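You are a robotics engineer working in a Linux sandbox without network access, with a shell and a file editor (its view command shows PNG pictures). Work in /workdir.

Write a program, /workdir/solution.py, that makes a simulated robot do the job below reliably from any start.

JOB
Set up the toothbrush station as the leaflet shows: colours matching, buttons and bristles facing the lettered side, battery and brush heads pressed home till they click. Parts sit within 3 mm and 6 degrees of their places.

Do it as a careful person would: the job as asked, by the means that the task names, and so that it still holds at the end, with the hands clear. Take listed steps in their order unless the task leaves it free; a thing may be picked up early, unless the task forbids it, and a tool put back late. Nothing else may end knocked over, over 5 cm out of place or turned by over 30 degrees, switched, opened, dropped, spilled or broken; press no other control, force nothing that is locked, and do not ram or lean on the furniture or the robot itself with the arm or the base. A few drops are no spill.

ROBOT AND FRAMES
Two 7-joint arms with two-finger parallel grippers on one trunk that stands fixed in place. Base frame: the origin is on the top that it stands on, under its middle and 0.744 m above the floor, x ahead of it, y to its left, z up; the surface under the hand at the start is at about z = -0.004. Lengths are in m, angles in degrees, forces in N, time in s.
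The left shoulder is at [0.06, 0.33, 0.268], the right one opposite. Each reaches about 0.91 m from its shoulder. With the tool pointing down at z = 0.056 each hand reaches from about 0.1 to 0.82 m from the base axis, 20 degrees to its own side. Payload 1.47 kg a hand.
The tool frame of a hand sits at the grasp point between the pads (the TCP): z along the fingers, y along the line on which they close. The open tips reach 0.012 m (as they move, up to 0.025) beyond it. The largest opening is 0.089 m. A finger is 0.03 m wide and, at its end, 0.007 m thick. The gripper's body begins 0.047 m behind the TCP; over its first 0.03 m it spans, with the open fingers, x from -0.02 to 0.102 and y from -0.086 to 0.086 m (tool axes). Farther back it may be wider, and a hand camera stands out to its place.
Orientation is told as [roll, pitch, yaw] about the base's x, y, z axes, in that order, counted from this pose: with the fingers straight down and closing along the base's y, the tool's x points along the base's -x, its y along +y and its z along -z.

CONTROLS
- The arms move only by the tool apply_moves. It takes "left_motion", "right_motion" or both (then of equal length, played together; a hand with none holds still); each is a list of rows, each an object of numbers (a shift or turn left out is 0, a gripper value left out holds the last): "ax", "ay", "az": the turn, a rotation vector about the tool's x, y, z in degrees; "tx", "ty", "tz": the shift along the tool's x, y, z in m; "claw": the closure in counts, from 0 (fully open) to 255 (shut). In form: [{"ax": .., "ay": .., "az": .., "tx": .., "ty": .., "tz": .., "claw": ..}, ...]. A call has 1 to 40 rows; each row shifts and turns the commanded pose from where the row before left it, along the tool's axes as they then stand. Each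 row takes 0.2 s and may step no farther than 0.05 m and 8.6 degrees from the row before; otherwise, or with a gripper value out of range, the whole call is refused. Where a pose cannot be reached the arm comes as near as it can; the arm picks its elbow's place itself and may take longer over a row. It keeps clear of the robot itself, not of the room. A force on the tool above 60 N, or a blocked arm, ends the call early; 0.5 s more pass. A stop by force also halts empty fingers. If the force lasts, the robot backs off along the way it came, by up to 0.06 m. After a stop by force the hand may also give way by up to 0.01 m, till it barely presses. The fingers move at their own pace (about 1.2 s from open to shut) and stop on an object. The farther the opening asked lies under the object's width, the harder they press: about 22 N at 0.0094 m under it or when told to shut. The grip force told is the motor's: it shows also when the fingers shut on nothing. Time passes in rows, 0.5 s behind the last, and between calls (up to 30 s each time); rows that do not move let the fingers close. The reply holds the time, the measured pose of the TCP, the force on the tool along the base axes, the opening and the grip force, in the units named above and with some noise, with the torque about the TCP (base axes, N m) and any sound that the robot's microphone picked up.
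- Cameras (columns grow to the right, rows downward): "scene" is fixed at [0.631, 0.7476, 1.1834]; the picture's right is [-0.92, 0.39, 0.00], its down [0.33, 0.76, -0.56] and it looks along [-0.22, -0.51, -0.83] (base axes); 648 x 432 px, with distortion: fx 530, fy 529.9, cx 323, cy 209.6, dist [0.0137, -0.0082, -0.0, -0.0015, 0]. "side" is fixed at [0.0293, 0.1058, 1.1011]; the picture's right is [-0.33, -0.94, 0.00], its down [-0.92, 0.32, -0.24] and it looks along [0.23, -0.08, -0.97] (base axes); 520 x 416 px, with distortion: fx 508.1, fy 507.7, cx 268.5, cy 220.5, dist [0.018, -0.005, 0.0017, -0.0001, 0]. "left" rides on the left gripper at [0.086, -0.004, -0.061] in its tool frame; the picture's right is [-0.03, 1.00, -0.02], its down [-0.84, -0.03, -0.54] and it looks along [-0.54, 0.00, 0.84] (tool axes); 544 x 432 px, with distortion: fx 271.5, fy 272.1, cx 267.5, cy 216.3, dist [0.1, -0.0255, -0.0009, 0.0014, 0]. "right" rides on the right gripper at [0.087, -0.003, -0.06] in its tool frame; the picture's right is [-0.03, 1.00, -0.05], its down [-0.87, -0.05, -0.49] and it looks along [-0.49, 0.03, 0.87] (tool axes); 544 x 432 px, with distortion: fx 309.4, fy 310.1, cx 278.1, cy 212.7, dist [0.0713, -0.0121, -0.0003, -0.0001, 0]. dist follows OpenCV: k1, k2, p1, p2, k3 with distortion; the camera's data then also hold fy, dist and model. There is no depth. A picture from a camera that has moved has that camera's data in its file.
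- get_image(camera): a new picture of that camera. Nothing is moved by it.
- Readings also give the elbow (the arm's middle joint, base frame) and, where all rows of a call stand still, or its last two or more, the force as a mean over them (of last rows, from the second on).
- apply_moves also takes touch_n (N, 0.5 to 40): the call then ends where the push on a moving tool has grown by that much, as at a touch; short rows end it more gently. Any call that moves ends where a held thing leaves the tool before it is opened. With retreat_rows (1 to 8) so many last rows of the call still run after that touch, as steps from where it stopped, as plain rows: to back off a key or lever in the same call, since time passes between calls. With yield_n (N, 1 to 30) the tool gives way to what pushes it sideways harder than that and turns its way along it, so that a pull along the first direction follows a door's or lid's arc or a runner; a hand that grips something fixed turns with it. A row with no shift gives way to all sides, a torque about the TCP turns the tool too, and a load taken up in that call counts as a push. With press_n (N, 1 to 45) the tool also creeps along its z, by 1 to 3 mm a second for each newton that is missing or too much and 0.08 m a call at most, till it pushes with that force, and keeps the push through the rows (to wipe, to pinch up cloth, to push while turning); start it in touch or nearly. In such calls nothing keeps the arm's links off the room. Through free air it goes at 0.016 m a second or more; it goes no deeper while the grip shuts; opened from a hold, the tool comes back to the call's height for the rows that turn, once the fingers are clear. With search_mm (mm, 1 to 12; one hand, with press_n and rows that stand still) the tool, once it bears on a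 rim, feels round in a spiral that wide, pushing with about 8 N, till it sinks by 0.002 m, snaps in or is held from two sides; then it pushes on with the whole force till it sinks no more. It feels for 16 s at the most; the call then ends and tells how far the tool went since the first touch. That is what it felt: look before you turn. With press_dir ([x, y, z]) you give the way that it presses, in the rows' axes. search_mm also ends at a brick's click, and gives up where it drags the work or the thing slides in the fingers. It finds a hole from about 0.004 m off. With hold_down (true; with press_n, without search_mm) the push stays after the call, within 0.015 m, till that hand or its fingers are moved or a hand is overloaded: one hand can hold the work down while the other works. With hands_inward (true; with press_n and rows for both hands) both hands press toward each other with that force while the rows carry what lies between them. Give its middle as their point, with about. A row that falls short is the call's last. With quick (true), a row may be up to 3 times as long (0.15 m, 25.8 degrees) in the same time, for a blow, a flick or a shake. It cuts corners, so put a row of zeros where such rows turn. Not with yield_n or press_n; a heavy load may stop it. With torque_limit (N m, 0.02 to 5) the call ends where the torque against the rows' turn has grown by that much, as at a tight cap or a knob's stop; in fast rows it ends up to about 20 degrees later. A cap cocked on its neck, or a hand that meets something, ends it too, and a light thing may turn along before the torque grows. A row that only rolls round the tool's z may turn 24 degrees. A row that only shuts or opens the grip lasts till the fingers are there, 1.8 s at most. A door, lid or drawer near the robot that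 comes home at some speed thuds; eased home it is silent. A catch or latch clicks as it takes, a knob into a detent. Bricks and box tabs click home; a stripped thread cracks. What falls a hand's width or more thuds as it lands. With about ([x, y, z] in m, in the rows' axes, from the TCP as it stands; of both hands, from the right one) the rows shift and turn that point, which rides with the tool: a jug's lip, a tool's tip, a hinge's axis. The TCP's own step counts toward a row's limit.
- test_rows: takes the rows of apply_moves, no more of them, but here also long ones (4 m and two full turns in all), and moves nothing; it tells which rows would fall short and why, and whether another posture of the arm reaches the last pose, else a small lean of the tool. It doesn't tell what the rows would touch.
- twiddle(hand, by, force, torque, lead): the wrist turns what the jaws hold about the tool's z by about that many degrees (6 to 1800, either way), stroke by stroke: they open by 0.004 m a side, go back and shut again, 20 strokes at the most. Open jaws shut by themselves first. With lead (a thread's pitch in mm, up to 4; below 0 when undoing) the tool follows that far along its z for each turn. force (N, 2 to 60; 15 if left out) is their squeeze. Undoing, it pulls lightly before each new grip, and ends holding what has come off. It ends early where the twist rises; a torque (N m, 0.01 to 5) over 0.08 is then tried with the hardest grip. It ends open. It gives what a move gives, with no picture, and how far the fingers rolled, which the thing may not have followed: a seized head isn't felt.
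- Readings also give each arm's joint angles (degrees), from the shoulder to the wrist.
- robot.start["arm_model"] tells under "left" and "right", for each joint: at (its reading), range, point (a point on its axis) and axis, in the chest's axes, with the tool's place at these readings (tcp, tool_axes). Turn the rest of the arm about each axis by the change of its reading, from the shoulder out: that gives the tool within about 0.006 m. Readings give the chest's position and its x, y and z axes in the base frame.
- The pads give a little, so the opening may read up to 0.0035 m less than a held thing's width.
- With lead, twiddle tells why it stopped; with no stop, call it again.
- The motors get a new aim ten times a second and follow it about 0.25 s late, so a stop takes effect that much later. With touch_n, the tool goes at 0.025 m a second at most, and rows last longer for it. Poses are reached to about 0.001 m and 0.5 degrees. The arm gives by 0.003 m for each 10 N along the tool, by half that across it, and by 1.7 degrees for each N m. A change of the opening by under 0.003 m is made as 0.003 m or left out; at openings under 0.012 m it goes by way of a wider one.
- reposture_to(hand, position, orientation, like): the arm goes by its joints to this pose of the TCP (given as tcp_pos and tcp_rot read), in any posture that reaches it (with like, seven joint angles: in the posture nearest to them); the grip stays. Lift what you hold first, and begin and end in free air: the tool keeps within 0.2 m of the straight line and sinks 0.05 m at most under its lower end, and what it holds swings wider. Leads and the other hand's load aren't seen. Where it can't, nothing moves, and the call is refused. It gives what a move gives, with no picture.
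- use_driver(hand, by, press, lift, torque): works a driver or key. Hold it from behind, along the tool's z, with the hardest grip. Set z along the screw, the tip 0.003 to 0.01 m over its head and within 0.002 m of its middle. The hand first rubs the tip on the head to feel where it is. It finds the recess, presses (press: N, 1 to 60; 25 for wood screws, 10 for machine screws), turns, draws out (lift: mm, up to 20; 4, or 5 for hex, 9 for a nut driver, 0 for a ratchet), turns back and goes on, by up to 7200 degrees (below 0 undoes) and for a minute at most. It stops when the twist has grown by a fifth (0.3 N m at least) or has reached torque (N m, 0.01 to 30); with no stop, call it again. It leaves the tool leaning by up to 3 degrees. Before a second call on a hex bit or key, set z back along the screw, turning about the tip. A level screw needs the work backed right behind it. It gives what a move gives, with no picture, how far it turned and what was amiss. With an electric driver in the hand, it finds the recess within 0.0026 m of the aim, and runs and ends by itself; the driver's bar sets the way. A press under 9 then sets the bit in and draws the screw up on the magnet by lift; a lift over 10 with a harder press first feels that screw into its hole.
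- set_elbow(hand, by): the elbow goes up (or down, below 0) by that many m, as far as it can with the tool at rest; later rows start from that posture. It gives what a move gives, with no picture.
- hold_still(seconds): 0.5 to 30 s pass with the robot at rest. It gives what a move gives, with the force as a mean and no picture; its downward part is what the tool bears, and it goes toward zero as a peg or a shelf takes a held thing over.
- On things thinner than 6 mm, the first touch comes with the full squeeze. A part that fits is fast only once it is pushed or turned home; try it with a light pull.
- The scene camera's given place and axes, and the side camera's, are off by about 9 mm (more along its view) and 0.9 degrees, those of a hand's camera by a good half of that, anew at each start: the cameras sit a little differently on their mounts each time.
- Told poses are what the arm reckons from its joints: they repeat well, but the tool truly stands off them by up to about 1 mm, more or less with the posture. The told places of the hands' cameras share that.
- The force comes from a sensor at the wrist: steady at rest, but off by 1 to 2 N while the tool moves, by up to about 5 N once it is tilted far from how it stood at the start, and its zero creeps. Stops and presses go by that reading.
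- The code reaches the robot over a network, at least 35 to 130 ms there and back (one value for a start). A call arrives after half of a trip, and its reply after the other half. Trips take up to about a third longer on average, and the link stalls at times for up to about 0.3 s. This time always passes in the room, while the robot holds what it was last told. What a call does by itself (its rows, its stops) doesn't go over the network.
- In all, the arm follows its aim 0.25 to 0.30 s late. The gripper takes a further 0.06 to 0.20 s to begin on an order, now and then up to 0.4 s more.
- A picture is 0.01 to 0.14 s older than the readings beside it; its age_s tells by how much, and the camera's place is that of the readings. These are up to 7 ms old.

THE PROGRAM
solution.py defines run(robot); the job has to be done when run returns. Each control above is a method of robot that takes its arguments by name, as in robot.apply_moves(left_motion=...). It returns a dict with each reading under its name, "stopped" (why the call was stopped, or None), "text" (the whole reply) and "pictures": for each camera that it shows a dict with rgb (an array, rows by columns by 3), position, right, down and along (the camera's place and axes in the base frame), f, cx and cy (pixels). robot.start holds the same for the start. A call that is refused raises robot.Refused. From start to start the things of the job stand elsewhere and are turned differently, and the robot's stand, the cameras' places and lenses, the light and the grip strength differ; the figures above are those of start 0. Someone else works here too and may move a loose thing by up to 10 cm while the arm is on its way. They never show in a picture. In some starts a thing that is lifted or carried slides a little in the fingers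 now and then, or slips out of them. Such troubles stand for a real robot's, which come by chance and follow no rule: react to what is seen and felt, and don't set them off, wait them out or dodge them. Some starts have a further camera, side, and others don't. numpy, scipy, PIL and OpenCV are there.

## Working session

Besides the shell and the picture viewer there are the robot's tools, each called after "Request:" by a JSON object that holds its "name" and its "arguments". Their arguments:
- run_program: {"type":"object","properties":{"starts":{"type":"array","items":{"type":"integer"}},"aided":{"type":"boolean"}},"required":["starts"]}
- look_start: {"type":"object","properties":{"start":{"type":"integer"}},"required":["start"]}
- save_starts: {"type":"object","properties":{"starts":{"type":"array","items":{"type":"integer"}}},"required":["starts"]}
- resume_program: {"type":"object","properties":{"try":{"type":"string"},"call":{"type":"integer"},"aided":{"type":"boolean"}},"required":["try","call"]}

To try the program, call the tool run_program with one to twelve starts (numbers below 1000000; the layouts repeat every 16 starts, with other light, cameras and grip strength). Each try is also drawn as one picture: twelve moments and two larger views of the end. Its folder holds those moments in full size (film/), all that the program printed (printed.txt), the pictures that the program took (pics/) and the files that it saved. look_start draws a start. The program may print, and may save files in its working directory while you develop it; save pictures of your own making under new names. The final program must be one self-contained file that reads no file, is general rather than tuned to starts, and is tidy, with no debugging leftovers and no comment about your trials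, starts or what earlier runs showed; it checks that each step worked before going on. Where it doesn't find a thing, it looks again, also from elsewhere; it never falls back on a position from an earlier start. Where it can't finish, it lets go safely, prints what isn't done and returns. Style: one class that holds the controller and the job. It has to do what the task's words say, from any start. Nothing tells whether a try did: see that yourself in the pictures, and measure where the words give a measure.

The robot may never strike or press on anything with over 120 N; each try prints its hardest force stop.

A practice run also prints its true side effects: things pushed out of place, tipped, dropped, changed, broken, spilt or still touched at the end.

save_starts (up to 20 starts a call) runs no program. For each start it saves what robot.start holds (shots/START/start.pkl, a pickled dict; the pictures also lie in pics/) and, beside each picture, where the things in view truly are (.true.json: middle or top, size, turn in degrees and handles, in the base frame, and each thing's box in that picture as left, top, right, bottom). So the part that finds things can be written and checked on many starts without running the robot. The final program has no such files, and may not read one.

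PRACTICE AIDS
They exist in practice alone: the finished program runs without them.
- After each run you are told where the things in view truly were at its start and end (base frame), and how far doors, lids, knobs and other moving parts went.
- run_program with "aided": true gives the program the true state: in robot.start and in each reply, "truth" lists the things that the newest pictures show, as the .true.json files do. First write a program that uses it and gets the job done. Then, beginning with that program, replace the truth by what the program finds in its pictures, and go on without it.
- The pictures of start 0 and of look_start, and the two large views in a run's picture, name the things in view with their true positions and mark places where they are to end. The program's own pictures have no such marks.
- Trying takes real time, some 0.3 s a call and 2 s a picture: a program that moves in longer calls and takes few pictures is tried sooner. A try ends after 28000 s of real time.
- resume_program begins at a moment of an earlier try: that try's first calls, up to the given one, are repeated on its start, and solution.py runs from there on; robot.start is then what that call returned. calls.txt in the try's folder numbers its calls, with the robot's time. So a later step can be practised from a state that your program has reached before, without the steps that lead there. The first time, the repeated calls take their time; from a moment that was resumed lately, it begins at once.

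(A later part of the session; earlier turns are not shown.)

Request:
{"name": "run_program", "arguments": {"starts": [48,49,50,51,52,53,54,55]}}

```text
start 48: the program ran to its end; ended at 1373 s after 1000 calls; force stops 0; side effects: none; picture: runs/032_start48/film.png
truly, at the start (base frame, m): station base middle [0.304, 0.105, 0.018], turned 156.0 degrees; blue toothbrush handle middle [0.428, 0.335, 0.073], turned -89.0 degrees; blue brush collar middle [0.356, 0.303, 0.0], turned -144.0 degrees; pink toothbrush handle middle [0.3, 0.343, 0.073], turned -93.0 degrees; pink brush collar middle [0.397, 0.239, 0.0], turned -41.0 degrees; green toothbrush handle middle [0.364, 0.388, 0.073], turned -118.0 degrees; green brush collar middle [0.491, 0.422, 0.0], turned 120.0 degrees; floss box middle [0.554, -0.267, 0.018], turned 42.0 degrees; sand timer middle [0.5, 0.016, 0.034], turned -173.0 degrees; rinse cup middle [0.108, -0.197, 0.032], turned -134.0 degrees; brush head middle [0.357, -0.095, 0.044], turned -109.0 degrees; brush head middle [0.361, -0.162, 0.044], turned -73.0 degrees; brush head middle [0.346, -0.21, 0.044], turned -86.0 degrees; battery pack middle [0.351, -0.316, 0.007], turned 148.0 degrees; leaflet middle [0.663, 0.107, 0.127], turned -92.0 degrees; lid middle [0.73, -0.21, 0.263], turned -102.0 degrees
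truly, at the end (base frame, m): station base middle [0.304, 0.104, 0.018], turned 156.0 degrees; blue toothbrush handle middle [0.408, 0.084, 0.093], turned 156.0 degrees; blue brush collar middle [0.408, 0.084, 0.148], turned -168.0 degrees; pink toothbrush handle middle [0.356, 0.106, 0.093], turned 157.0 degrees; pink brush collar middle [0.357, 0.106, 0.148], turned -65.0 degrees; green toothbrush handle middle [0.305, 0.129, 0.093], turned 158.0 degrees; green brush collar middle [0.305, 0.129, 0.148], turned 68.0 degrees; floss box middle [0.248, 0.084, 0.039], turned 156.0 degrees; sand timer middle [0.189, 0.111, 0.055], turned -136.0 degrees; rinse cup middle [0.235, 0.158, 0.052], turned -173.0 degrees; brush head middle [0.409, 0.086, 0.19], turned 156.0 degrees; brush head middle [0.357, 0.108, 0.19], turned 157.0 degrees; brush head middle [0.305, 0.131, 0.19], turned 161.0 degrees; battery pack middle [0.356, 0.036, 0.033], turned -24.0 degrees; parts bin middle [0.411, -0.451, 0.064], turned -91.0 degrees; parts bin middle [0.402, 0.636, 0.064], turned -67.0 degrees

start 49: the program ran to its end; ended at 1219 s after 849 calls; force stops 0; side effects: none; picture: runs/032_start49/film.png
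truly, at the start (base frame, m): station base middle [0.22, 0.002, 0.019], turned -130.0 degrees; blue toothbrush handle middle [0.264, 0.232, 0.074], turned -93.0 degrees; blue brush collar middle [0.36, 0.269, 0.001], turned -157.0 degrees; pink toothbrush handle middle [0.391, 0.248, 0.074], turned -61.0 degrees; pink brush collar middle [0.287, 0.19, 0.001], turned 153.0 degrees; green toothbrush handle middle [0.427, 0.399, 0.074], turned -85.0 degrees; green brush collar middle [0.312, 0.286, 0.001], turned 109.0 degrees; floss box middle [0.397, -0.183, 0.019], turned -71.0 degrees; sand timer middle [0.444, -0.17, 0.035], turned -118.0 degrees; rinse cup middle [0.155, -0.212, 0.033], turned 168.0 degrees; brush head middle [0.332, -0.211, 0.045], turned -79.0 degrees; brush head middle [0.343, -0.271, 0.045], turned -72.0 degrees; brush head middle [0.358, -0.299, 0.045], turned -76.0 degrees; battery pack middle [0.454, -0.365, 0.008], turned -140.0 degrees; lid middle [0.666, -0.27, 0.264], turned -71.0 degrees; laundry detergent middle [0.666, -0.27, 0.139], turned -71.0 degrees
truly, at the end (base frame, m): station base middle [0.221, 0.003, 0.019], turned -130.0 degrees; blue toothbrush handle middle [0.269, 0.097, 0.094], turned -131.0 degrees; blue brush collar middle [0.269, 0.097, 0.148], turned 163.0 degrees; pink toothbrush handle middle [0.233, 0.054, 0.094], turned -127.0 degrees; pink brush collar middle [0.233, 0.055, 0.148], turned 127.0 degrees; green toothbrush handle middle [0.197, 0.01, 0.094], turned -130.0 degrees; green brush collar middle [0.197, 0.01, 0.148], turned 53.0 degrees; floss box middle [0.226, -0.055, 0.039], turned -130.0 degrees; sand timer middle [0.182, -0.105, 0.055], turned -84.0 degrees; rinse cup middle [0.151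, -0.049, 0.053], turned -172.0 degrees; brush head middle [0.267, 0.098, 0.191], turned -130.0 degrees; brush head middle [0.231, 0.056, 0.191], turned -129.0 degrees; brush head middle [0.195, 0.011, 0.191], turned -130.0 degrees; battery pack middle [0.301, 0.035, 0.034], turned 50.0 degrees; parts bin middle [0.348, 0.552, 0.062], turned -68.0 degrees; parts bin middle [0.418, -0.522, 0.062], turned -87.0 degrees

start 50: the program ran to its end; ended at 1390 s after 942 calls; force stops 0; side effects: none; picture: runs/032_start50/film.png
truly, at the start (base frame, m): station base middle [0.281, 0.068, 0.015], turned -52.0 degrees; blue toothbrush handle middle [0.338, 0.384, 0.069], turned -83.0 degrees; blue brush collar middle [0.449, 0.45, -0.003], turned -43.0 degrees; pink toothbrush handle middle [0.292, 0.293, 0.069], turned -83.0 degrees; pink brush collar middle [0.409, 0.375, -0.003], turned 112.0 degrees; green toothbrush handle middle [0.455, 0.268, 0.069], turned -82.0 degrees; green brush collar middle [0.356, 0.329, -0.003], turned 61.0 degrees; floss box middle [0.209, -0.287, 0.015], turned -173.0 degrees; sand timer middle [0.412, -0.129, 0.031], turned -60.0 degrees; rinse cup middle [0.169, -0.167, 0.029], turned 49.0 degrees; brush head middle [0.362, -0.157, 0.041], turned -92.0 degrees; brush head middle [0.357, -0.185, 0.041], turned -103.0 degrees; brush head middle [0.357, -0.226, 0.041], turned -80.0 degrees; battery pack middle [0.482, -0.317, 0.004], turned -41.0 degrees; lid middle [0.655, 0.453, 0.104], turned -55.0 degrees; laundry pod tub middle [0.655, 0.453, 0.049], turned -55.0 degrees
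truly, at the end (base frame, m): station base middle [0.281, 0.068, 0.015], turned -52.0 degrees; blue toothbrush handle middle [0.201, 0.134, 0.089], turned -51.0 degrees; blue brush collar middle [0.201, 0.134, 0.143], turned -121.0 degrees; pink toothbrush handle middle [0.235, 0.09, 0.089], turned -52.0 degrees; pink brush collar middle [0.236, 0.09, 0.143], turned 46.0 degrees; green toothbrush handle middle [0.269, 0.046, 0.089], turned -54.0 degrees; green brush collar middle [0.269, 0.046, 0.143], turned 6.0 degrees; floss box middle [0.339, 0.06, 0.035], turned 128.0 degrees; sand timer middle [0.378, 0.007, 0.051], turned -37.0 degrees; rinse cup middle [0.316, -0.01, 0.049], turned 42.0 degrees; brush head middle [0.2, 0.133, 0.185], turned -52.0 degrees; brush head middle [0.234, 0.089, 0.184], turned -52.0 degrees; brush head middle [0.267, 0.045, 0.185], turned -53.0 degrees; battery pack middle [0.268, 0.151, 0.03], turned 127.0 degrees; parts bin middle [0.389, 0.587, 0.06], turned -84.0 degrees; parts bin middle [0.425, -0.436, 0.06], turned -117.0 degrees

start 51: the program ran to its end; ended at 1267 s after 861 calls; force stops 0; side effects: none; picture: runs/032_start51/film.png
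truly, at the start (base frame, m): station base middle [0.329, 0.119, 0.018], turned -171.0 degrees; blue toothbrush handle middle [0.22, 0.324, 0.074], turned -36.0 degrees; blue brush collar middle [0.078, 0.188, 0.0], turned -51.0 degrees; pink toothbrush handle middle [0.356, 0.281, 0.074], turned -36.0 degrees; pink brush collar middle [0.09, 0.238, 0.0], turned -9.0 degrees; green toothbrush handle middle [0.267, 0.388, 0.074], turned -120.0 degrees; green brush collar middle [0.298, 0.256, 0.0], turned 178.0 degrees; floss box middle [0.438, -0.094, 0.018], turned -14.0 degrees; sand timer middle [0.111, 0.08, 0.035], turned -34.0 degrees; rinse cup middle [0.515, -0.148, 0.032], turned -153.0 degrees; brush head middle [0.336, -0.121, 0.045], turned -87.0 degrees; brush head middle [0.33, -0.158, 0.045], turned -91.0 degrees; brush head middle [0.336, -0.191, 0.045], turned -87.0 degrees; battery pack middle [0.231, -0.325, 0.007], turned 167.0 degrees; lid middle [0.615, 0.498, 0.108], turned -128.0 degrees; laundry pod tub middle [0.615, 0.498, 0.053], turned -128.0 degrees
truly, at the end (base frame, m): station base middle [0.329, 0.119, 0.018], turned -171.0 degrees; blue toothbrush handle middle [0.428, 0.16, 0.095], turned -171.0 degrees; blue brush collar middle [0.428, 0.16, 0.15], turned -14.0 degrees; pink toothbrush handle middle [0.372, 0.151, 0.095], turned -168.0 degrees; pink brush collar middle [0.372, 0.151, 0.15], turned 30.0 degrees; green toothbrush handle middle [0.316, 0.141, 0.095], turned -172.0 degrees; green brush collar middle [0.316, 0.141, 0.15], turned 156.0 degrees; floss box middle [0.294, 0.071, 0.039], turned 10.0 degrees; sand timer middle [0.227, 0.062, 0.056], turned -55.0 degrees; rinse cup middle [0.241, 0.126, 0.053],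 turned -113.0 degrees; brush head middle [0.428, 0.162, 0.194], turned -170.0 degrees; brush head middle [0.315, 0.143, 0.193], turned -171.0 degrees; brush head middle [0.372, 0.153, 0.193], turned -169.0 degrees; battery pack middle [0.411, 0.09, 0.034], turned 9.0 degrees; parts bin middle [0.295, 0.658, 0.055], turned -87.0 degrees; parts bin middle [0.414, -0.422, 0.055], turned -87.0 degrees

start 52: the program ran to its end; ended at 1252 s after 898 calls; force stops 0; side effects: none; picture: runs/032_start52/film.png
truly, at the start (base frame, m): station base middle [0.242, -0.015, 0.014], turned 165.0 degrees; blue toothbrush handle middle [0.321, 0.237, 0.069], turned -113.0 degrees; blue brush collar middle [0.36, 0.196, -0.004], turned 48.0 degrees; pink toothbrush handle middle [0.431, 0.268, 0.069], turned -84.0 degrees; pink brush collar middle [0.319, 0.163, -0.004], turned 110.0 degrees; green toothbrush handle middle [0.231, 0.163, 0.069], turned -106.0 degrees; green brush collar middle [0.172, 0.204, -0.004], turned -154.0 degrees; floss box middle [0.133, -0.217, 0.014], turned -124.0 degrees; sand timer middle [0.48, -0.153, 0.03], turned 152.0 degrees; rinse cup middle [0.475, 0.09, 0.028], turned 177.0 degrees; brush head middle [0.375, -0.221, 0.041], turned -95.0 degrees; brush head middle [0.369, -0.298, 0.041], turned -90.0 degrees; brush head middle [0.385, -0.335, 0.041], turned -86.0 degrees; battery pack middle [0.511, -0.281, 0.003], turned -49.0 degrees; lid middle [0.705, -0.323, 0.259], turned -77.0 degrees; leaflet middle [0.676, 0.048, 0.115], turned -91.0 degrees
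truly, at the end (base frame, m): station base middle [0.242, -0.015, 0.014], turned 165.0 degrees; blue toothbrush handle middle [0.349, -0.019, 0.09], turned 166.0 degrees; blue brush collar middle [0.349, -0.019, 0.145], turned 17.0 degrees; pink toothbrush handle middle [0.294, -0.004, 0.09], turned 167.0 degrees; pink brush collar middle [0.294, -0.004, 0.145], turned 81.0 degrees; green toothbrush handle middle [0.239, 0.011, 0.09], turned 165.0 degrees; green brush collar middle [0.239, 0.012, 0.145], turned -137.0 degrees; floss box middle [0.19, -0.044, 0.035], turned 165.0 degrees; sand timer middle [0.126, -0.024, 0.051], turned -148.0 degrees; rinse cup middle [0.165, 0.028, 0.049], turned 132.0 degrees; brush head middle [0.239, 0.013, 0.188], turned 166.0 degrees; brush head middle [0.295, -0.002, 0.188], turned 165.0 degrees; brush head middle [0.349, -0.017, 0.188], turned 165.0 degrees; battery pack middle [0.304, -0.075, 0.029], turned -15.0 degrees; parts bin middle [0.373, 0.504, 0.058], turned -42.0 degrees; parts bin middle [0.419, -0.535, 0.058], turned -72.0 degrees

start 53: the program ran to its end; ended at 1161 s after 837 calls; force stops 0; side effects: none; picture: runs/032_start53/film.png
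truly, at the start (base frame, m): station base middle [0.212, -0.05, 0.018], turned -86.0 degrees; blue toothbrush handle middle [0.307, 0.247, 0.075], turned -72.0 degrees; blue brush collar middle [0.434, 0.034, 0.0], turned -152.0 degrees; pink toothbrush handle middle [0.348, 0.143, 0.075], turned -69.0 degrees; pink brush collar middle [0.483, -0.015, 0.0], turned 10.0 degrees; green toothbrush handle middle [0.425, 0.195, 0.075], turned -67.0 degrees; green brush collar middle [0.363, 0.181, 0.0], turned 13.0 degrees; floss box middle [0.127, -0.407, 0.018], turned 125.0 degrees; sand timer middle [0.462, -0.457, 0.035], turned -8.0 degrees; rinse cup middle [0.434, -0.365, 0.032], turned 110.0 degrees; brush head middle [0.356, -0.279, 0.045], turned -88.0 degrees; brush head middle [0.35, -0.336, 0.045], turned -79.0 degrees; brush head middle [0.345, -0.39, 0.045], turned -75.0 degrees; battery pack middle [0.214, -0.352, 0.006], turned 167.0 degrees; lid middle [0.669, -0.406, 0.262], turned -112.0 degrees; leaflet middle [0.634, -0.062, 0.118], turned -85.0 degrees
truly, at the end (base frame, m): station base middle [0.212, -0.05, 0.018], turned -86.0 degrees; blue toothbrush handle middle [0.18, 0.056, 0.097], turned -87.0 degrees; blue brush collar middle [0.181, 0.056, 0.153], turned -178.0 degrees; pink toothbrush handle middle [0.184, -0.004, 0.097], turned -83.0 degrees; pink brush collar middle [0.184, -0.003, 0.153], turned -16.0 degrees; green toothbrush handle middle [0.188, -0.061, 0.097], turned -86.0 degrees; green brush collar middle [0.188, -0.06, 0.153], turned -29.0 degrees; floss box middle [0.258, -0.091, 0.04], turned -86.0 degrees; sand timer middle [0.261, -0.16, 0.056], turned 11.0 degrees; rinse cup middle [0.197, -0.139, 0.054],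 turned 175.0 degrees; brush head middle [0.182, -0.004, 0.197], turned -85.0 degrees; brush head middle [0.178, 0.056, 0.197], turned -86.0 degrees; brush head middle [0.186, -0.061, 0.197], turned -86.0 degrees; battery pack middle [0.249, 0.031, 0.034], turned -86.0 degrees; parts bin middle [0.353, 0.492, 0.057], turned -86.0 degrees; parts bin middle [0.394, -0.613, 0.057], turned -78.0 degrees

start 54: the program ran to its end; ended at 1438 s after 999 calls; force stops 0; side effects: none; picture: runs/032_start54/film.png
truly, at the start (base frame, m): station base middle [0.26, 0.05, 0.015], turned -80.0 degrees; blue toothbrush handle middle [0.307, 0.431, 0.07], turned -81.0 degrees; blue brush collar middle [0.164, 0.415, -0.003], turned 137.0 degrees; pink toothbrush handle middle [0.196, 0.231, 0.07], turned -56.0 degrees; pink brush collar middle [0.369, 0.114, -0.003], turned -65.0 degrees; green toothbrush handle middle [0.264, 0.274, 0.07], turned -73.0 degrees; green brush collar middle [0.361, 0.068, -0.003], turned 179.0 degrees; floss box middle [0.379, -0.391, 0.015], turned -1.0 degrees; sand timer middle [0.301, -0.369, 0.031], turned -94.0 degrees; rinse cup middle [0.449, 0.014, 0.029], turned 102.0 degrees; brush head middle [0.316, -0.171, 0.042], turned -72.0 degrees; brush head middle [0.317, -0.212, 0.042], turned -83.0 degrees; brush head middle [0.323, -0.257, 0.042], turned -78.0 degrees; battery pack middle [0.11, 0.055, 0.004], turned 136.0 degrees; lid middle [0.621, -0.303, 0.26], turned -125.0 degrees; laundry detergent middle [0.621, -0.303, 0.135], turned -125.0 degrees
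truly, at the end (base frame, m): station base middle [0.257, 0.048, 0.015], turned -80.0 degrees; blue toothbrush handle middle [0.217, 0.146, 0.091], turned -81.0 degrees; blue brush collar middle [0.217, 0.146, 0.146], turned 86.0 degrees; pink toothbrush handle middle [0.226, 0.09, 0.091], turned -79.0 degrees; pink brush collar middle [0.226, 0.09, 0.146], turned -85.0 degrees; green toothbrush handle middle [0.236, 0.034, 0.091], turned -79.0 degrees; green brush collar middle [0.237, 0.034, 0.146], turned 158.0 degrees; floss box middle [0.306, 0.012, 0.036], turned 100.0 degrees; sand timer middle [0.316, -0.052, 0.052], turned -85.0 degrees; rinse cup middle [0.252, -0.039, 0.05], turned 112.0 degrees; brush head middle [0.224, 0.089, 0.188], turned -79.0 degrees; brush head middle [0.215, 0.146, 0.189], turned -80.0 degrees; brush head middle [0.234, 0.034, 0.189], turned -78.0 degrees; battery pack middle [0.285, 0.129, 0.031], turned -80.0 degrees; parts bin middle [0.306, 0.588, 0.052], turned -84.0 degrees; parts bin middle [0.38, -0.503, 0.052], turned -87.0 degrees

start 55: the program ran to its end; ended at 1196 s after 846 calls; force stops 0; side effects: none; picture: runs/032_start55/film.png
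truly, at the start (base frame, m): station base middle [0.279, -0.084, 0.019], turned 177.0 degrees; blue toothbrush handle middle [0.307, 0.197, 0.075], turned -102.0 degrees; blue brush collar middle [0.529, 0.019, 0.001], turned 110.0 degrees; pink toothbrush handle middle [0.276, 0.152, 0.075], turned -99.0 degrees; pink brush collar middle [0.309, 0.087, 0.001], turned 122.0 degrees; green toothbrush handle middle [0.362, 0.168, 0.075], turned -107.0 degrees; green brush collar middle [0.361, 0.337, 0.001], turned 80.0 degrees; floss box middle [0.304, -0.513, 0.019], turned -136.0 degrees; sand timer middle [0.495, -0.054, 0.035], turned -69.0 degrees; rinse cup middle [0.493, -0.345, 0.033], turned 38.0 degrees; brush head middle [0.352, -0.323, 0.046], turned -114.0 degrees; brush head middle [0.322, -0.363, 0.046], turned -87.0 degrees; brush head middle [0.325, -0.405, 0.046], turned -88.0 degrees; battery pack middle [0.165, -0.454, 0.007], turned 133.0 degrees; lid middle [0.723, 0.23, 0.104], turned -104.0 degrees; lid middle [0.663, -0.473, 0.263], turned -53.0 degrees
truly, at the end (base frame, m): station base middle [0.279, -0.084, 0.019], turned 177.0 degrees; blue toothbrush handle middle [0.385, -0.067, 0.096], turned 176.0 degrees; blue brush collar middle [0.385, -0.067, 0.151], turned 91.0 degrees; pink toothbrush handle middle [0.328, -0.064, 0.096], turned 176.0 degrees; pink brush collar middle [0.328, -0.064, 0.151], turned 104.0 degrees; green toothbrush handle middle [0.271, -0.06, 0.096], turned 178.0 degrees; green brush collar middle [0.271, -0.06, 0.151], turned 47.0 degrees; floss box middle [0.234, -0.124, 0.04], turned 176.0 degrees; sand timer middle [0.167, -0.118, 0.056], turned -106.0 degrees; rinse cup middle [0.194, -0.058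, 0.054], turned 110.0 degrees; brush head middle [0.385, -0.065, 0.194], turned 176.0 degrees; brush head middle [0.271, -0.059, 0.194], turned 178.0 degrees; brush head middle [0.328, -0.062, 0.194], turned 177.0 degrees; battery pack middle [0.353, -0.131, 0.034], turned -4.0 degrees; parts bin middle [0.34, -0.651, 0.061], turned -93.0 degrees; parts bin middle [0.454, 0.458, 0.061], turned -94.0 degrees
```

```bash
cd /workdir && wc -c runs/032_*/printed.txt; ls runs/032_start48 ; ls runs/032_start48/pics | tail -40 | tr '\n' ' '; tail -120 runs/032_start48/calls.txt | cut -c1-170 | head -130
```

```text
0 runs/032_start48/printed.txt
0 runs/032_start49/printed.txt
0 runs/032_start50/printed.txt
0 runs/032_start51/printed.txt
0 runs/032_start52/printed.txt
0 runs/032_start53/printed.txt
0 runs/032_start54/printed.txt
0 runs/032_start55/printed.txt
0 total
calls.txt
film
film.png
pics
printed.txt
solution.py
883_left.json 883_left.png 888_left.json 888_left.png 893_left.json 893_left.png 899_left.json 899_left.png 904_left.json 904_left.png 908_left.json 908_left.png 913_left.json 913_left.png 917_left.json 917_left.png 921_left.json 921_left.png 926_left.json 926_left.png 932_left.json 932_left.png 939_left.json 939_left.png 943_left.json 943_left.png 952_left.json 952_left.png 961_left.json 961_left.png 980_left.json 980_left.png 984_left.json 984_left.png 988_left.json 988_left.png 992_left.json 992_left.png 996_left.json 996_left.png 881 1253.5 s test_rows
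882 1254.9 s apply_moves
883 1257.9 s apply_moves
884 1257.9 s get_image
885 1259.0 s test_rows
886 1259.1 s test_rows
887 1260.3 s apply_moves
888 1260.3 s get_image
889 1262.8 s apply_moves
890 1262.8 s test_rows
891 1262.8 s test_rows
892 1262.9 s test_rows
893 1263.0 s test_rows
894 1264.2 s apply_moves
895 1265.8 s apply_moves
896 1265.9 s get_image
897 1266.0 s test_rows
898 1268.3 s apply_moves
899 1269.7 s apply_moves
900 1269.7 s test_rows
901 1270.5 s apply_moves
902 1270.6 s test_rows
903 1273.2 s apply_moves
904 1276.7 s apply_moves
905 1276.8 s get_image
906 1277.8 s apply_moves
907 1279.7 s apply_moves
908 1280.7 s apply_moves
909 1283.0 s apply_moves
910 1283.8 s apply_moves
911 1284.6 s apply_moves
912 1285.4 s apply_moves
913 1286.2 s apply_moves
914 1287.0 s apply_moves
915 1287.8 s apply_moves
916 1288.6 s apply_moves
917 1289.3 s apply_moves
918 1290.5 s apply_moves
919 1291.3 s apply_moves
920 1292.1 s test_rows
921 1292.3 s test_rows
922 1294.1 s apply_moves
923 1295.9 s apply_moves
924 1295.9 s get_image
925 1296.4 s test_rows
926 1296.5 s test_rows
927 1298.8 s apply_moves
928 1298.8 s get_image
929 1299.7 s test_rows
930 1299.8 s test_rows
931 1301.0 s apply_moves
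932 1301.1 s get_image
933 1301.6 s test_rows
934 1301.7 s test_rows
935 1304.1 s apply_moves
936 1304.2 s get_image
937 1304.7 s test_rows
938 1304.9 s test_rows
939 1308.9 s apply_moves
940 1308.9 s get_image
941 1309.7 s test_rows
942 1309.9 s test_rows
943 1311.6 s apply_moves
944 1316.2 s apply_moves
945 1316.3 s get_image
946 1316.8 s test_rows
947 1316.9 s test_rows
948 1319.3 s apply_moves
949 1321.9 s apply_moves
950 1322.0 s get_image
951 1322.7 s test_rows
952 1322.8 s test_rows
953 1324.4 s apply_moves
954 1328.3 s apply_moves
955 1328.3 s get_image
956 1329.1 s test_rows
957 1329.2 s test_rows
958 1331.4 s apply_moves
959 1335.3 s apply_moves
960 1335.4 s get_image
961 1336.0 s test_rows
962 1336.2 s test_rows
963 1337.5 s apply_moves
964 1340.2 s apply_moves
965 1340.2 s get_image
966 1340.7 s test_rows
967 1340.8 s test_rows
968 1344.0 s apply_moves
969 1346.3 s apply_moves
970 1346.4 s get_image
971 1347.1 s test_rows
972 1347.2 s test_rows
973 1350.2 s apply_moves
974 1352.0 s apply_moves
975 1352.0 s get_image
976 1352.5 s test_rows
977 1352.7 s test_rows
978 1355.2 s apply_moves
979 1355.3 s get_image
980 1356.1 s test_rows
981 1356.2 s test_rows
982 1357.4 s apply_moves
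983 1357.4 s get_image
984 1357.9 s test_rows
985 1358.0 s test_rows
986 1360.7 s apply_moves
987 1360.8 s get_image
988 1361.8 s test_rows
989 1361.9 s test_rows
990 1363.1 s apply_moves
991 1363.2 s get_image
992 1363.8 s test_rows
993 1365.1 s apply_moves
994 1367.2 s reposture_to
995 1367.2 s test_rows
996 1368.2 s apply_moves
997 1369.9 s apply_moves
998 1370.0 s get_image
999 1370.4 s test_rows
1000 1373.0 s apply_moves
```

View /workdir/runs/032_start48/film.png

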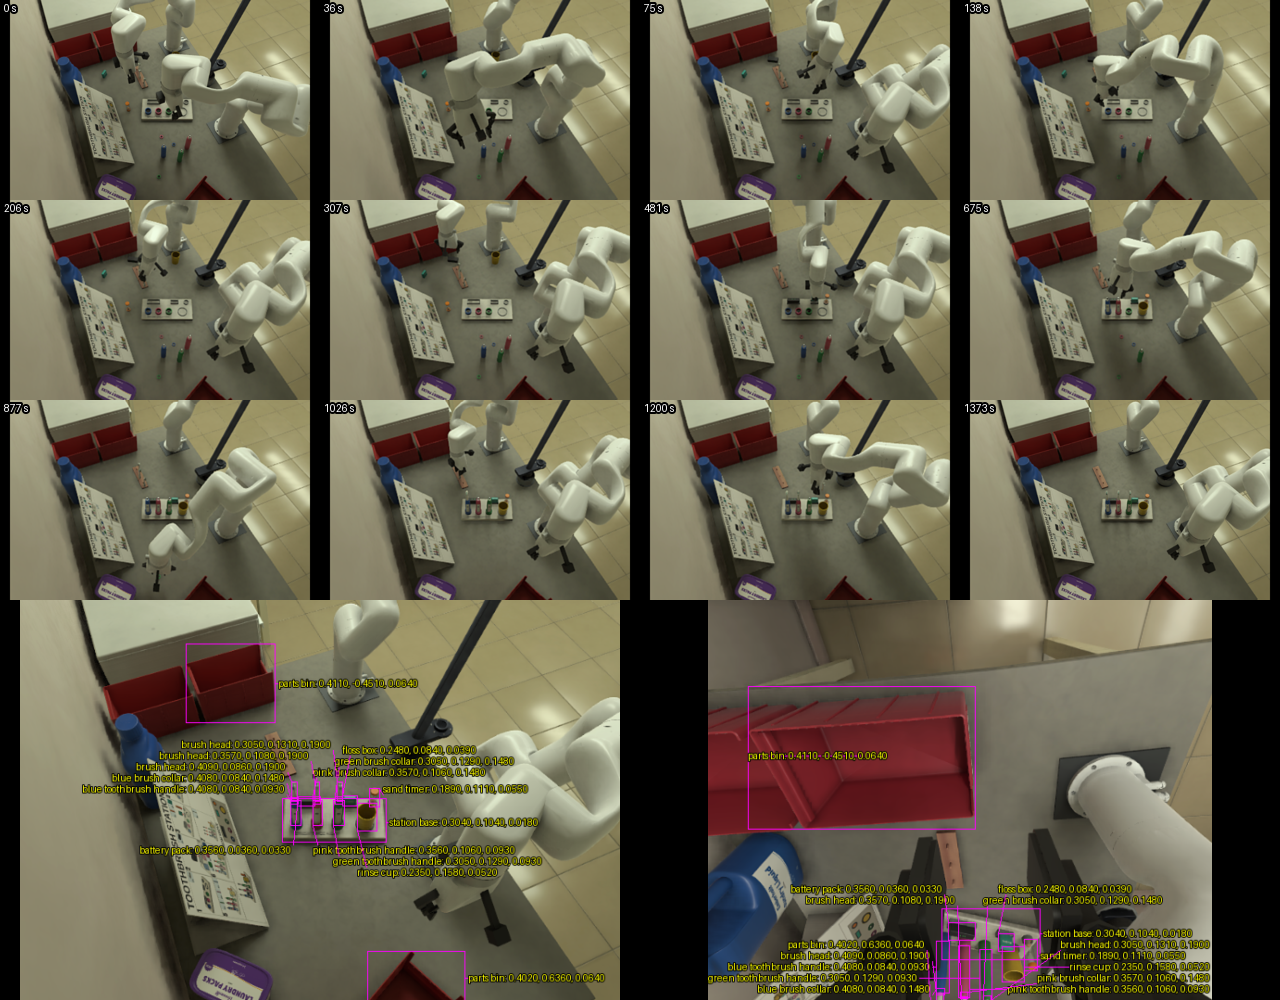

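Request:
{"name": "run_program", "arguments": {"starts": [72,73,74,75,76,77,78,79]}}

```text
start 72: the program ran to its end; ended at 2001 s after 1437 calls; force stops 0; side effects: none; picture: runs/033_start72/film.png
truly, at the start (base frame, m): station base middle [0.195, 0.073, 0.022], turned 85.0 degrees; blue toothbrush handle middle [0.541, 0.309, 0.078], turned -93.0 degrees; blue brush collar middle [0.443, 0.306, 0.003], turned -16.0 degrees; pink toothbrush handle middle [0.355, 0.089, 0.078], turned -59.0 degrees; pink brush collar middle [0.455, 0.08, 0.003], turned 63.0 degrees; green toothbrush handle middle [0.508, 0.229, 0.078], turned -86.0 degrees; green brush collar middle [0.41, 0.311, 0.003], turned -53.0 degrees; floss box middle [0.368, -0.037, 0.022], turned 80.0 degrees; sand timer middle [0.19, -0.361, 0.038], turned 107.0 degrees; rinse cup middle [0.451, -0.322, 0.036], turned -141.0 degrees; brush head middle [0.334, -0.234, 0.049], turned -96.0 degrees; brush head middle [0.333, -0.283, 0.049], turned -104.0 degrees; brush head middle [0.341, -0.318, 0.049], turned -80.0 degrees; battery pack middle [0.393, -0.371, 0.01], turned -45.0 degrees; lid middle [0.676, -0.394, 0.266], turned -134.0 degrees; parts bin middle [0.353, -0.498, 0.061], turned -113.0 degrees
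truly, at the end (base frame, m): station base middle [0.196, 0.073, 0.022], turned 85.0 degrees; blue toothbrush handle middle [0.21, -0.036, 0.1], turned 85.0 degrees; blue brush collar middle [0.21, -0.037, 0.156], turned -63.0 degrees; pink toothbrush handle middle [0.215, 0.022, 0.1], turned 85.0 degrees; pink brush collar middle [0.215, 0.022, 0.156], turned 28.0 degrees; green toothbrush handle middle [0.221, 0.081, 0.1], turned 85.0 degrees; green brush collar middle [0.221, 0.081, 0.156], turned -127.0 degrees; floss box middle [0.157, 0.12, 0.043], turned 85.0 degrees; sand timer middle [0.164, 0.188, 0.06], turned 104.0 degrees; rinse cup middle [0.225, 0.158, 0.057], turned -165.0 degrees; brush head middle [0.223, 0.081, 0.2], turned 85.0 degrees; brush head middle [0.217, 0.022, 0.2], turned 85.0 degrees; brush head middle [0.212, -0.036, 0.2], turned 85.0 degrees; battery pack middle [0.146, -0.001, 0.037], turned 85.0 degrees; parts bin middle [0.353, -0.498, 0.061], turned -113.0 degrees; parts bin middle [0.455, 0.557, 0.061], turned -91.0 degrees

start 73: the program ran to its end; ended at 1340 s after 944 calls; force stops 0; side effects: none; picture: runs/033_start73/film.png
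truly, at the start (base frame, m): station base middle [0.299, -0.064, 0.013], turned -1.0 degrees; blue toothbrush handle middle [0.373, 0.254, 0.067], turned -55.0 degrees; blue brush collar middle [0.487, 0.028, -0.005], turned 136.0 degrees; pink toothbrush handle middle [0.331, 0.181, 0.067], turned -115.0 degrees; pink brush collar middle [0.359, 0.354, -0.005], turned 28.0 degrees; green toothbrush handle middle [0.241, 0.209, 0.067], turned -116.0 degrees; green brush collar middle [0.312, 0.394, -0.005], turned 148.0 degrees; floss box middle [0.508, -0.315, 0.013], turned -60.0 degrees; sand timer middle [0.33, 0.115, 0.028], turned 95.0 degrees; rinse cup middle [0.385, -0.297, 0.026], turned -16.0 degrees; brush head middle [0.303, -0.243, 0.039], turned -107.0 degrees; brush head middle [0.295, -0.29, 0.039], turned -85.0 degrees; brush head middle [0.29, -0.347, 0.039], turned -91.0 degrees; battery pack middle [0.347, -0.452, 0.001], turned 122.0 degrees; laundry detergent middle [0.61, -0.439, 0.133], turned -70.0 degrees; leaflet middle [0.632, -0.084, 0.12], turned -95.0 degrees
truly, at the end (base frame, m): station base middle [0.298, -0.063, 0.013], turned -1.0 degrees; blue toothbrush handle middle [0.195, -0.084, 0.087], turned -2.0 degrees; blue brush collar middle [0.195, -0.084, 0.141], turned 89.0 degrees; pink toothbrush handle middle [0.251, -0.086, 0.087], turned -2.0 degrees; pink brush collar middle [0.251, -0.086, 0.141], turned -33.0 degrees; green toothbrush handle middle [0.306, -0.087, 0.087], turned -1.0 degrees; green brush collar middle [0.306, -0.086, 0.141], turned 148.0 degrees; floss box middle [0.341, -0.023, 0.033], turned -1.0 degrees; sand timer middle [0.406, -0.026, 0.049], turned 95.0 degrees; rinse cup middle [0.382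, -0.085, 0.047], turned 13.0 degrees; brush head middle [0.306, -0.089, 0.182], turned 0.0 degrees; brush head middle [0.195, -0.086, 0.183], turned -1.0 degrees; brush head middle [0.251, -0.088, 0.182], turned 0.0 degrees; battery pack middle [0.224, -0.021, 0.028], turned -1.0 degrees; parts bin middle [0.307, -0.587, 0.058], turned -97.0 degrees; parts bin middle [0.412, 0.503, 0.058], turned -94.0 degrees

start 74: the program ran to its end; ended at 1270 s after 878 calls; force stops 0; side effects: none; picture: runs/033_start74/film.png
truly, at the start (base frame, m): station base middle [0.329, 0.063, 0.02], turned -90.0 degrees; blue toothbrush handle middle [0.452, 0.402, 0.078], turned -126.0 degrees; blue brush collar middle [0.228, 0.288, 0.001], turned 71.0 degrees; pink toothbrush handle middle [0.275, 0.257, 0.078], turned -75.0 degrees; pink brush collar middle [0.125, 0.461, 0.001], turned -6.0 degrees; green toothbrush handle middle [0.359, 0.339, 0.078], turned -119.0 degrees; green brush collar middle [0.469, 0.084, 0.001], turned -63.0 degrees; floss box middle [0.151, -0.092, 0.02], turned 143.0 degrees; sand timer middle [0.477, -0.254, 0.037], turned 34.0 degrees; rinse cup middle [0.537, -0.268, 0.035], turned 108.0 degrees; brush head middle [0.358, -0.174, 0.048], turned -81.0 degrees; brush head middle [0.344, -0.207, 0.048], turned -105.0 degrees; brush head middle [0.352, -0.251, 0.048], turned -76.0 degrees; battery pack middle [0.152, 0.004, 0.008], turned -33.0 degrees; lid middle [0.665, -0.318, 0.264], turned -46.0 degrees; leaflet middle [0.61, 0.067, 0.129], turned -90.0 degrees
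truly, at the end (base frame, m): station base middle [0.329, 0.063, 0.02], turned -90.0 degrees; blue toothbrush handle middle [0.303, 0.171, 0.1], turned -89.0 degrees; blue brush collar middle [0.303, 0.171, 0.158], turned 57.0 degrees; pink toothbrush handle middle [0.304, 0.113, 0.1], turned -90.0 degrees; pink brush collar middle [0.304, 0.113, 0.158], turned -90.0 degrees; green toothbrush handle middle [0.305, 0.053, 0.1], turned -89.0 degrees; green brush collar middle [0.305, 0.053, 0.158], turned -78.0 degrees; floss box middle [0.373, 0.018, 0.042], turned 91.0 degrees; sand timer middle [0.372, -0.052, 0.059], turned 64.0 degrees; rinse cup middle [0.307, -0.027, 0.057], turned 93.0 degrees; brush head middle [0.302, 0.113, 0.203], turned -89.0 degrees; brush head middle [0.301, 0.171, 0.203], turned -89.0 degrees; brush head middle [0.302, 0.053, 0.203], turned -89.0 degrees; battery pack middle [0.372, 0.143, 0.036], turned 90.0 degrees; parts bin middle [0.386, -0.485, 0.059], turned -83.0 degrees; parts bin middle [0.396, 0.578, 0.059], turned -100.0 degrees

start 75: the program ran to its end; ended at 1332 s after 991 calls; force stops 0; side effects: none; picture: runs/033_start75/film.png
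truly, at the start (base frame, m): station base middle [0.319, -0.094, 0.021], turned -162.0 degrees; blue toothbrush handle middle [0.447, 0.147, 0.076], turned -92.0 degrees; blue brush collar middle [0.276, 0.104, 0.003], turned 77.0 degrees; pink toothbrush handle middle [0.443, 0.197, 0.076], turned -95.0 degrees; pink brush collar middle [0.161, 0.037, 0.003], turned 92.0 degrees; green toothbrush handle middle [0.393, 0.196, 0.076], turned -56.0 degrees; green brush collar middle [0.311, 0.236, 0.003], turned 14.0 degrees; floss box middle [0.2, -0.277, 0.021], turned -82.0 degrees; sand timer middle [0.107, -0.258, 0.037], turned 71.0 degrees; rinse cup middle [0.425, -0.451, 0.035], turned -68.0 degrees; brush head middle [0.344, -0.319, 0.048], turned -107.0 degrees; brush head middle [0.324, -0.341, 0.048], turned -95.0 degrees; brush head middle [0.347, -0.417, 0.048], turned -100.0 degrees; battery pack middle [0.261, -0.48, 0.01], turned 64.0 degrees; lid middle [0.639, -0.43, 0.266], turned -125.0 degrees; laundry detergent middle [0.639, -0.43, 0.141], turned -125.0 degrees
truly, at the end (base frame, m): station base middle [0.318, -0.091, 0.021], turned -163.0 degrees; blue toothbrush handle middle [0.411, -0.039, 0.097], turned -165.0 degrees; blue brush collar middle [0.411, -0.038, 0.152], turned 77.0 degrees; pink toothbrush handle middle [0.356, -0.055, 0.097], turned -164.0 degrees; pink brush collar middle [0.357, -0.055, 0.152], turned 109.0 degrees; green toothbrush handle middle [0.302, -0.072, 0.097], turned -163.0 degrees; green brush collar middle [0.302, -0.072, 0.152], turned -28.0 degrees; floss box middle [0.289, -0.143, 0.042], turned -163.0 degrees; sand timer middle [0.225, -0.161, 0.058], turned 43.0 degrees; rinse cup middle [0.231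, -0.095, 0.056], turned 8.0 degrees; brush head middle [0.411, -0.037, 0.194], turned -165.0 degrees; brush head middle [0.356, -0.053, 0.194], turned -165.0 degrees; brush head middle [0.301, -0.07, 0.194], turned -164.0 degrees; battery pack middle [0.402, -0.109, 0.037], turned 17.0 degrees; parts bin middle [0.334, 0.465, 0.057], turned -93.0 degrees; parts bin middle [0.391, -0.644, 0.057], turned -90.0 degrees

start 76: the program ran to its end; ended at 1305 s after 935 calls; force stops 0; side effects: none; picture: runs/033_start76/film.png
truly, at the start (base frame, m): station base middle [0.198, -0.037, 0.022], turned 73.0 degrees; blue toothbrush handle middle [0.272, 0.167, 0.08], turned -82.0 degrees; blue brush collar middle [0.427, 0.175, 0.003], turned 92.0 degrees; pink toothbrush handle middle [0.349, 0.083, 0.08], turned -88.0 degrees; pink brush collar middle [0.355, 0.221, 0.003], turned 83.0 degrees; green toothbrush handle middle [0.277, 0.247, 0.08], turned -110.0 degrees; green brush collar middle [0.114, 0.172, 0.003], turned -53.0 degrees; floss box middle [0.49, -0.131, 0.022], turned 163.0 degrees; sand timer middle [0.31, -0.119, 0.039], turned 40.0 degrees; rinse cup middle [0.475, -0.364, 0.036], turned 149.0 degrees; brush head middle [0.356, -0.325, 0.049], turned -85.0 degrees; brush head middle [0.358, -0.355, 0.049], turned -78.0 degrees; brush head middle [0.347, -0.407, 0.049], turned -79.0 degrees; battery pack middle [0.453, -0.081, 0.01], turned 32.0 degrees; leaflet middle [0.647, -0.073, 0.135], turned -85.0 degrees; lid middle [0.66, 0.263, 0.112], turned -129.0 degrees
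truly, at the end (base frame, m): station base middle [0.198, -0.037, 0.022], turned 73.0 degrees; blue toothbrush handle middle [0.188, -0.149, 0.102], turned 72.0 degrees; blue brush collar middle [0.188, -0.15, 0.159], turned 44.0 degrees; pink toothbrush handle middle [0.206, -0.092, 0.102], turned 73.0 degrees; pink brush collar middle [0.207, -0.092, 0.159], turned 33.0 degrees; green toothbrush handle middle [0.224, -0.035, 0.102], turned 74.0 degrees; green brush collar middle [0.224, -0.035, 0.159], turned -37.0 degrees; floss box middle [0.169, 0.019, 0.044], turned 73.0 degrees; sand timer middle [0.192, 0.085, 0.061], turned 67.0 degrees; rinse cup middle [0.246, 0.043, 0.058], turned -138.0 degrees; brush head middle [0.19, -0.15, 0.204], turned 72.0 degrees; brush head middle [0.226, -0.036, 0.204], turned 74.0 degrees; brush head middle [0.208, -0.093, 0.204], turned 73.0 degrees; battery pack middle [0.132, -0.1, 0.038], turned 73.0 degrees; parts bin middle [0.363, 0.459, 0.058], turned -89.0 degrees; parts bin middle [0.408, -0.652, 0.058], turned -89.0 degrees

start 77: the program ran to its end; ended at 1539 s after 1032 calls; force stops 0; side effects: none; picture: runs/033_start77/film.png
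truly, at the start (base frame, m): station base middle [0.194, -0.02, 0.013], turned -84.0 degrees; blue toothbrush handle middle [0.35, 0.297, 0.067], turned -55.0 degrees; blue brush collar middle [0.352, 0.193, -0.005], turned -65.0 degrees; pink toothbrush handle middle [0.363, 0.416, 0.067], turned -66.0 degrees; pink brush collar middle [0.262, 0.489, -0.005], turned 136.0 degrees; green toothbrush handle middle [0.362, 0.114, 0.067], turned -62.0 degrees; green brush collar middle [0.477, 0.048, -0.005], turned -178.0 degrees; floss box middle [0.237, -0.313, 0.013], turned -169.0 degrees; sand timer middle [0.209, -0.273, 0.028], turned -29.0 degrees; rinse cup middle [0.095, -0.217, 0.026], turned 101.0 degrees; brush head middle [0.376, -0.198, 0.039], turned -102.0 degrees; brush head middle [0.381, -0.254, 0.039], turned -68.0 degrees; brush head middle [0.394, -0.3, 0.039], turned -95.0 degrees; battery pack middle [0.468, -0.235, 0.001], turned -130.0 degrees; leaflet middle [0.633, 0.07, 0.129], turned -86.0 degrees; lid middle [0.684, -0.256, 0.258], turned -100.0 degrees
truly, at the end (base frame, m): station base middle [0.194, -0.02, 0.013], turned -84.0 degrees; blue toothbrush handle middle [0.16, 0.079, 0.088], turned -84.0 degrees; blue brush collar middle [0.16, 0.08, 0.142], turned -91.0 degrees; pink toothbrush handle middle [0.166, 0.024, 0.088], turned -82.0 degrees; pink brush collar middle [0.166, 0.025, 0.142], turned 98.0 degrees; green toothbrush handle middle [0.172, -0.032, 0.088], turned -84.0 degrees; green brush collar middle [0.172, -0.032, 0.142], turned 143.0 degrees; floss box middle [0.239, -0.057, 0.033], turned 96.0 degrees; sand timer middle [0.245, -0.123, 0.049], turned -23.0 degrees; rinse cup middle [0.182, -0.105,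 0.047], turned 122.0 degrees; brush head middle [0.158, 0.079, 0.184], turned -84.0 degrees; brush head middle [0.164, 0.024, 0.184], turned -83.0 degrees; brush head middle [0.17, -0.032, 0.184], turned -87.0 degrees; battery pack middle [0.227, 0.059, 0.028], turned -84.0 degrees; parts bin middle [0.352, 0.613, 0.058], turned -84.0 degrees; parts bin middle [0.429, -0.459, 0.058], turned -101.0 degrees

start 78: the program ran to its end; ended at 2028 s after 1451 calls; force stops 0; side effects: none; picture: runs/033_start78/film.png
truly, at the start (base frame, m): station base middle [0.202, -0.122, 0.016], turned 2.0 degrees; blue toothbrush handle middle [0.189, 0.09, 0.071], turned -97.0 degrees; blue brush collar middle [0.303, 0.364, -0.002], turned 110.0 degrees; pink toothbrush handle middle [0.296, 0.17, 0.071], turned -52.0 degrees; pink brush collar middle [0.417, 0.315, -0.002], turned -7.0 degrees; green toothbrush handle middle [0.424, 0.231, 0.071], turned -99.0 degrees; green brush collar middle [0.431, 0.12, -0.002], turned 91.0 degrees; floss box middle [0.188, -0.423, 0.016], turned 43.0 degrees; sand timer middle [0.486, -0.159, 0.032], turned 149.0 degrees; rinse cup middle [0.4, 0.023, 0.03], turned -107.0 degrees; brush head middle [0.334, -0.305, 0.043], turned -100.0 degrees; brush head middle [0.32, -0.33, 0.043], turned -104.0 degrees; brush head middle [0.316, -0.431, 0.043], turned -102.0 degrees; battery pack middle [0.374, -0.287, 0.004], turned -82.0 degrees; lid middle [0.633, -0.428, 0.26], turned -131.0 degrees; laundry detergent middle [0.633, -0.428, 0.135], turned -131.0 degrees
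truly, at the end (base frame, m): station base middle [0.203, -0.121, 0.016], turned 3.0 degrees; blue toothbrush handle middle [0.099, -0.15, 0.092], turned -1.0 degrees; blue brush collar middle [0.099, -0.15, 0.147], turned -159.0 degrees; pink toothbrush handle middle [0.156, -0.146, 0.092], turned 2.0 degrees; pink brush collar middle [0.156, -0.146, 0.147], turned -9.0 degrees; green toothbrush handle middle [0.214, -0.145, 0.092], turned 2.0 degrees; green brush collar middle [0.214, -0.145, 0.147], turned 52.0 degrees; floss box middle [0.244, -0.076, 0.037], turned -177.0 degrees; sand timer middle [0.31, -0.076, 0.053], turned 167.0 degrees; rinse cup middle [0.29, -0.138, 0.051], turned -119.0 degrees; brush head middle [0.157, -0.148, 0.19], turned 4.0 degrees; brush head middle [0.099, -0.152, 0.19], turned 2.0 degrees; brush head middle [0.214, -0.147, 0.19], turned 2.0 degrees; battery pack middle [0.125, -0.083, 0.031], turned 2.0 degrees; parts bin middle [0.347, -0.58, 0.052], turned -122.0 degrees; parts bin middle [0.377, 0.485, 0.052], turned -90.0 degrees

start 79: the program ran to its end; ended at 1854 s after 1204 calls; force stops 0; side effects: none; picture: runs/033_start79/film.png
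truly, at the start (base frame, m): station base middle [0.319, 0.101, 0.014], turned -90.0 degrees; blue toothbrush handle middle [0.453, 0.4, 0.068], turned -52.0 degrees; blue brush collar middle [0.334, 0.352, -0.003], turned -97.0 degrees; pink toothbrush handle middle [0.486, 0.209, 0.068], turned -113.0 degrees; pink brush collar middle [0.405, 0.373, -0.003], turned -119.0 degrees; green toothbrush handle middle [0.267, 0.275, 0.068], turned -110.0 degrees; green brush collar middle [0.212, 0.196, -0.003], turned -77.0 degrees; floss box middle [0.208, 0.043, 0.014], turned -160.0 degrees; sand timer middle [0.432, -0.252, 0.03], turned -30.0 degrees; rinse cup middle [0.269, -0.245, 0.028], turned -91.0 degrees; brush head middle [0.339, -0.16, 0.041], turned -100.0 degrees; brush head middle [0.329, -0.254, 0.041], turned -81.0 degrees; brush head middle [0.344, -0.297, 0.041], turned -91.0 degrees; battery pack middle [0.452, 0.059, 0.003], turned 116.0 degrees; lid middle [0.684, -0.327, 0.26], turned -82.0 degrees; leaflet middle [0.638, 0.081, 0.12], turned -93.0 degrees
truly, at the end (base frame, m): station base middle [0.319, 0.101, 0.014], turned -90.0 degrees; blue toothbrush handle middle [0.296, 0.202, 0.089], turned -91.0 degrees; blue brush collar middle [0.296, 0.202, 0.142], turned -129.0 degrees; pink toothbrush handle middle [0.297, 0.147, 0.089], turned -89.0 degrees; pink brush collar middle [0.297, 0.147, 0.142], turned -163.0 degrees; green toothbrush handle middle [0.296, 0.092, 0.089], turned -89.0 degrees; green brush collar middle [0.296, 0.093, 0.142], turned -89.0 degrees; floss box middle [0.36, 0.06, 0.035], turned -90.0 degrees; sand timer middle [0.358, -0.005, 0.05], turned 0.0 degrees; rinse cup middle [0.3, 0.018, 0.048],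 turned -60.0 degrees; brush head middle [0.294, 0.092, 0.183], turned -89.0 degrees; brush head middle [0.294, 0.202, 0.184], turned -91.0 degrees; brush head middle [0.295, 0.147, 0.183], turned -89.0 degrees; battery pack middle [0.36, 0.175, 0.03], turned 90.0 degrees; parts bin middle [0.385, -0.512, 0.057], turned -92.0 degrees; parts bin middle [0.421, 0.576, 0.057], turned -92.0 degrees
```

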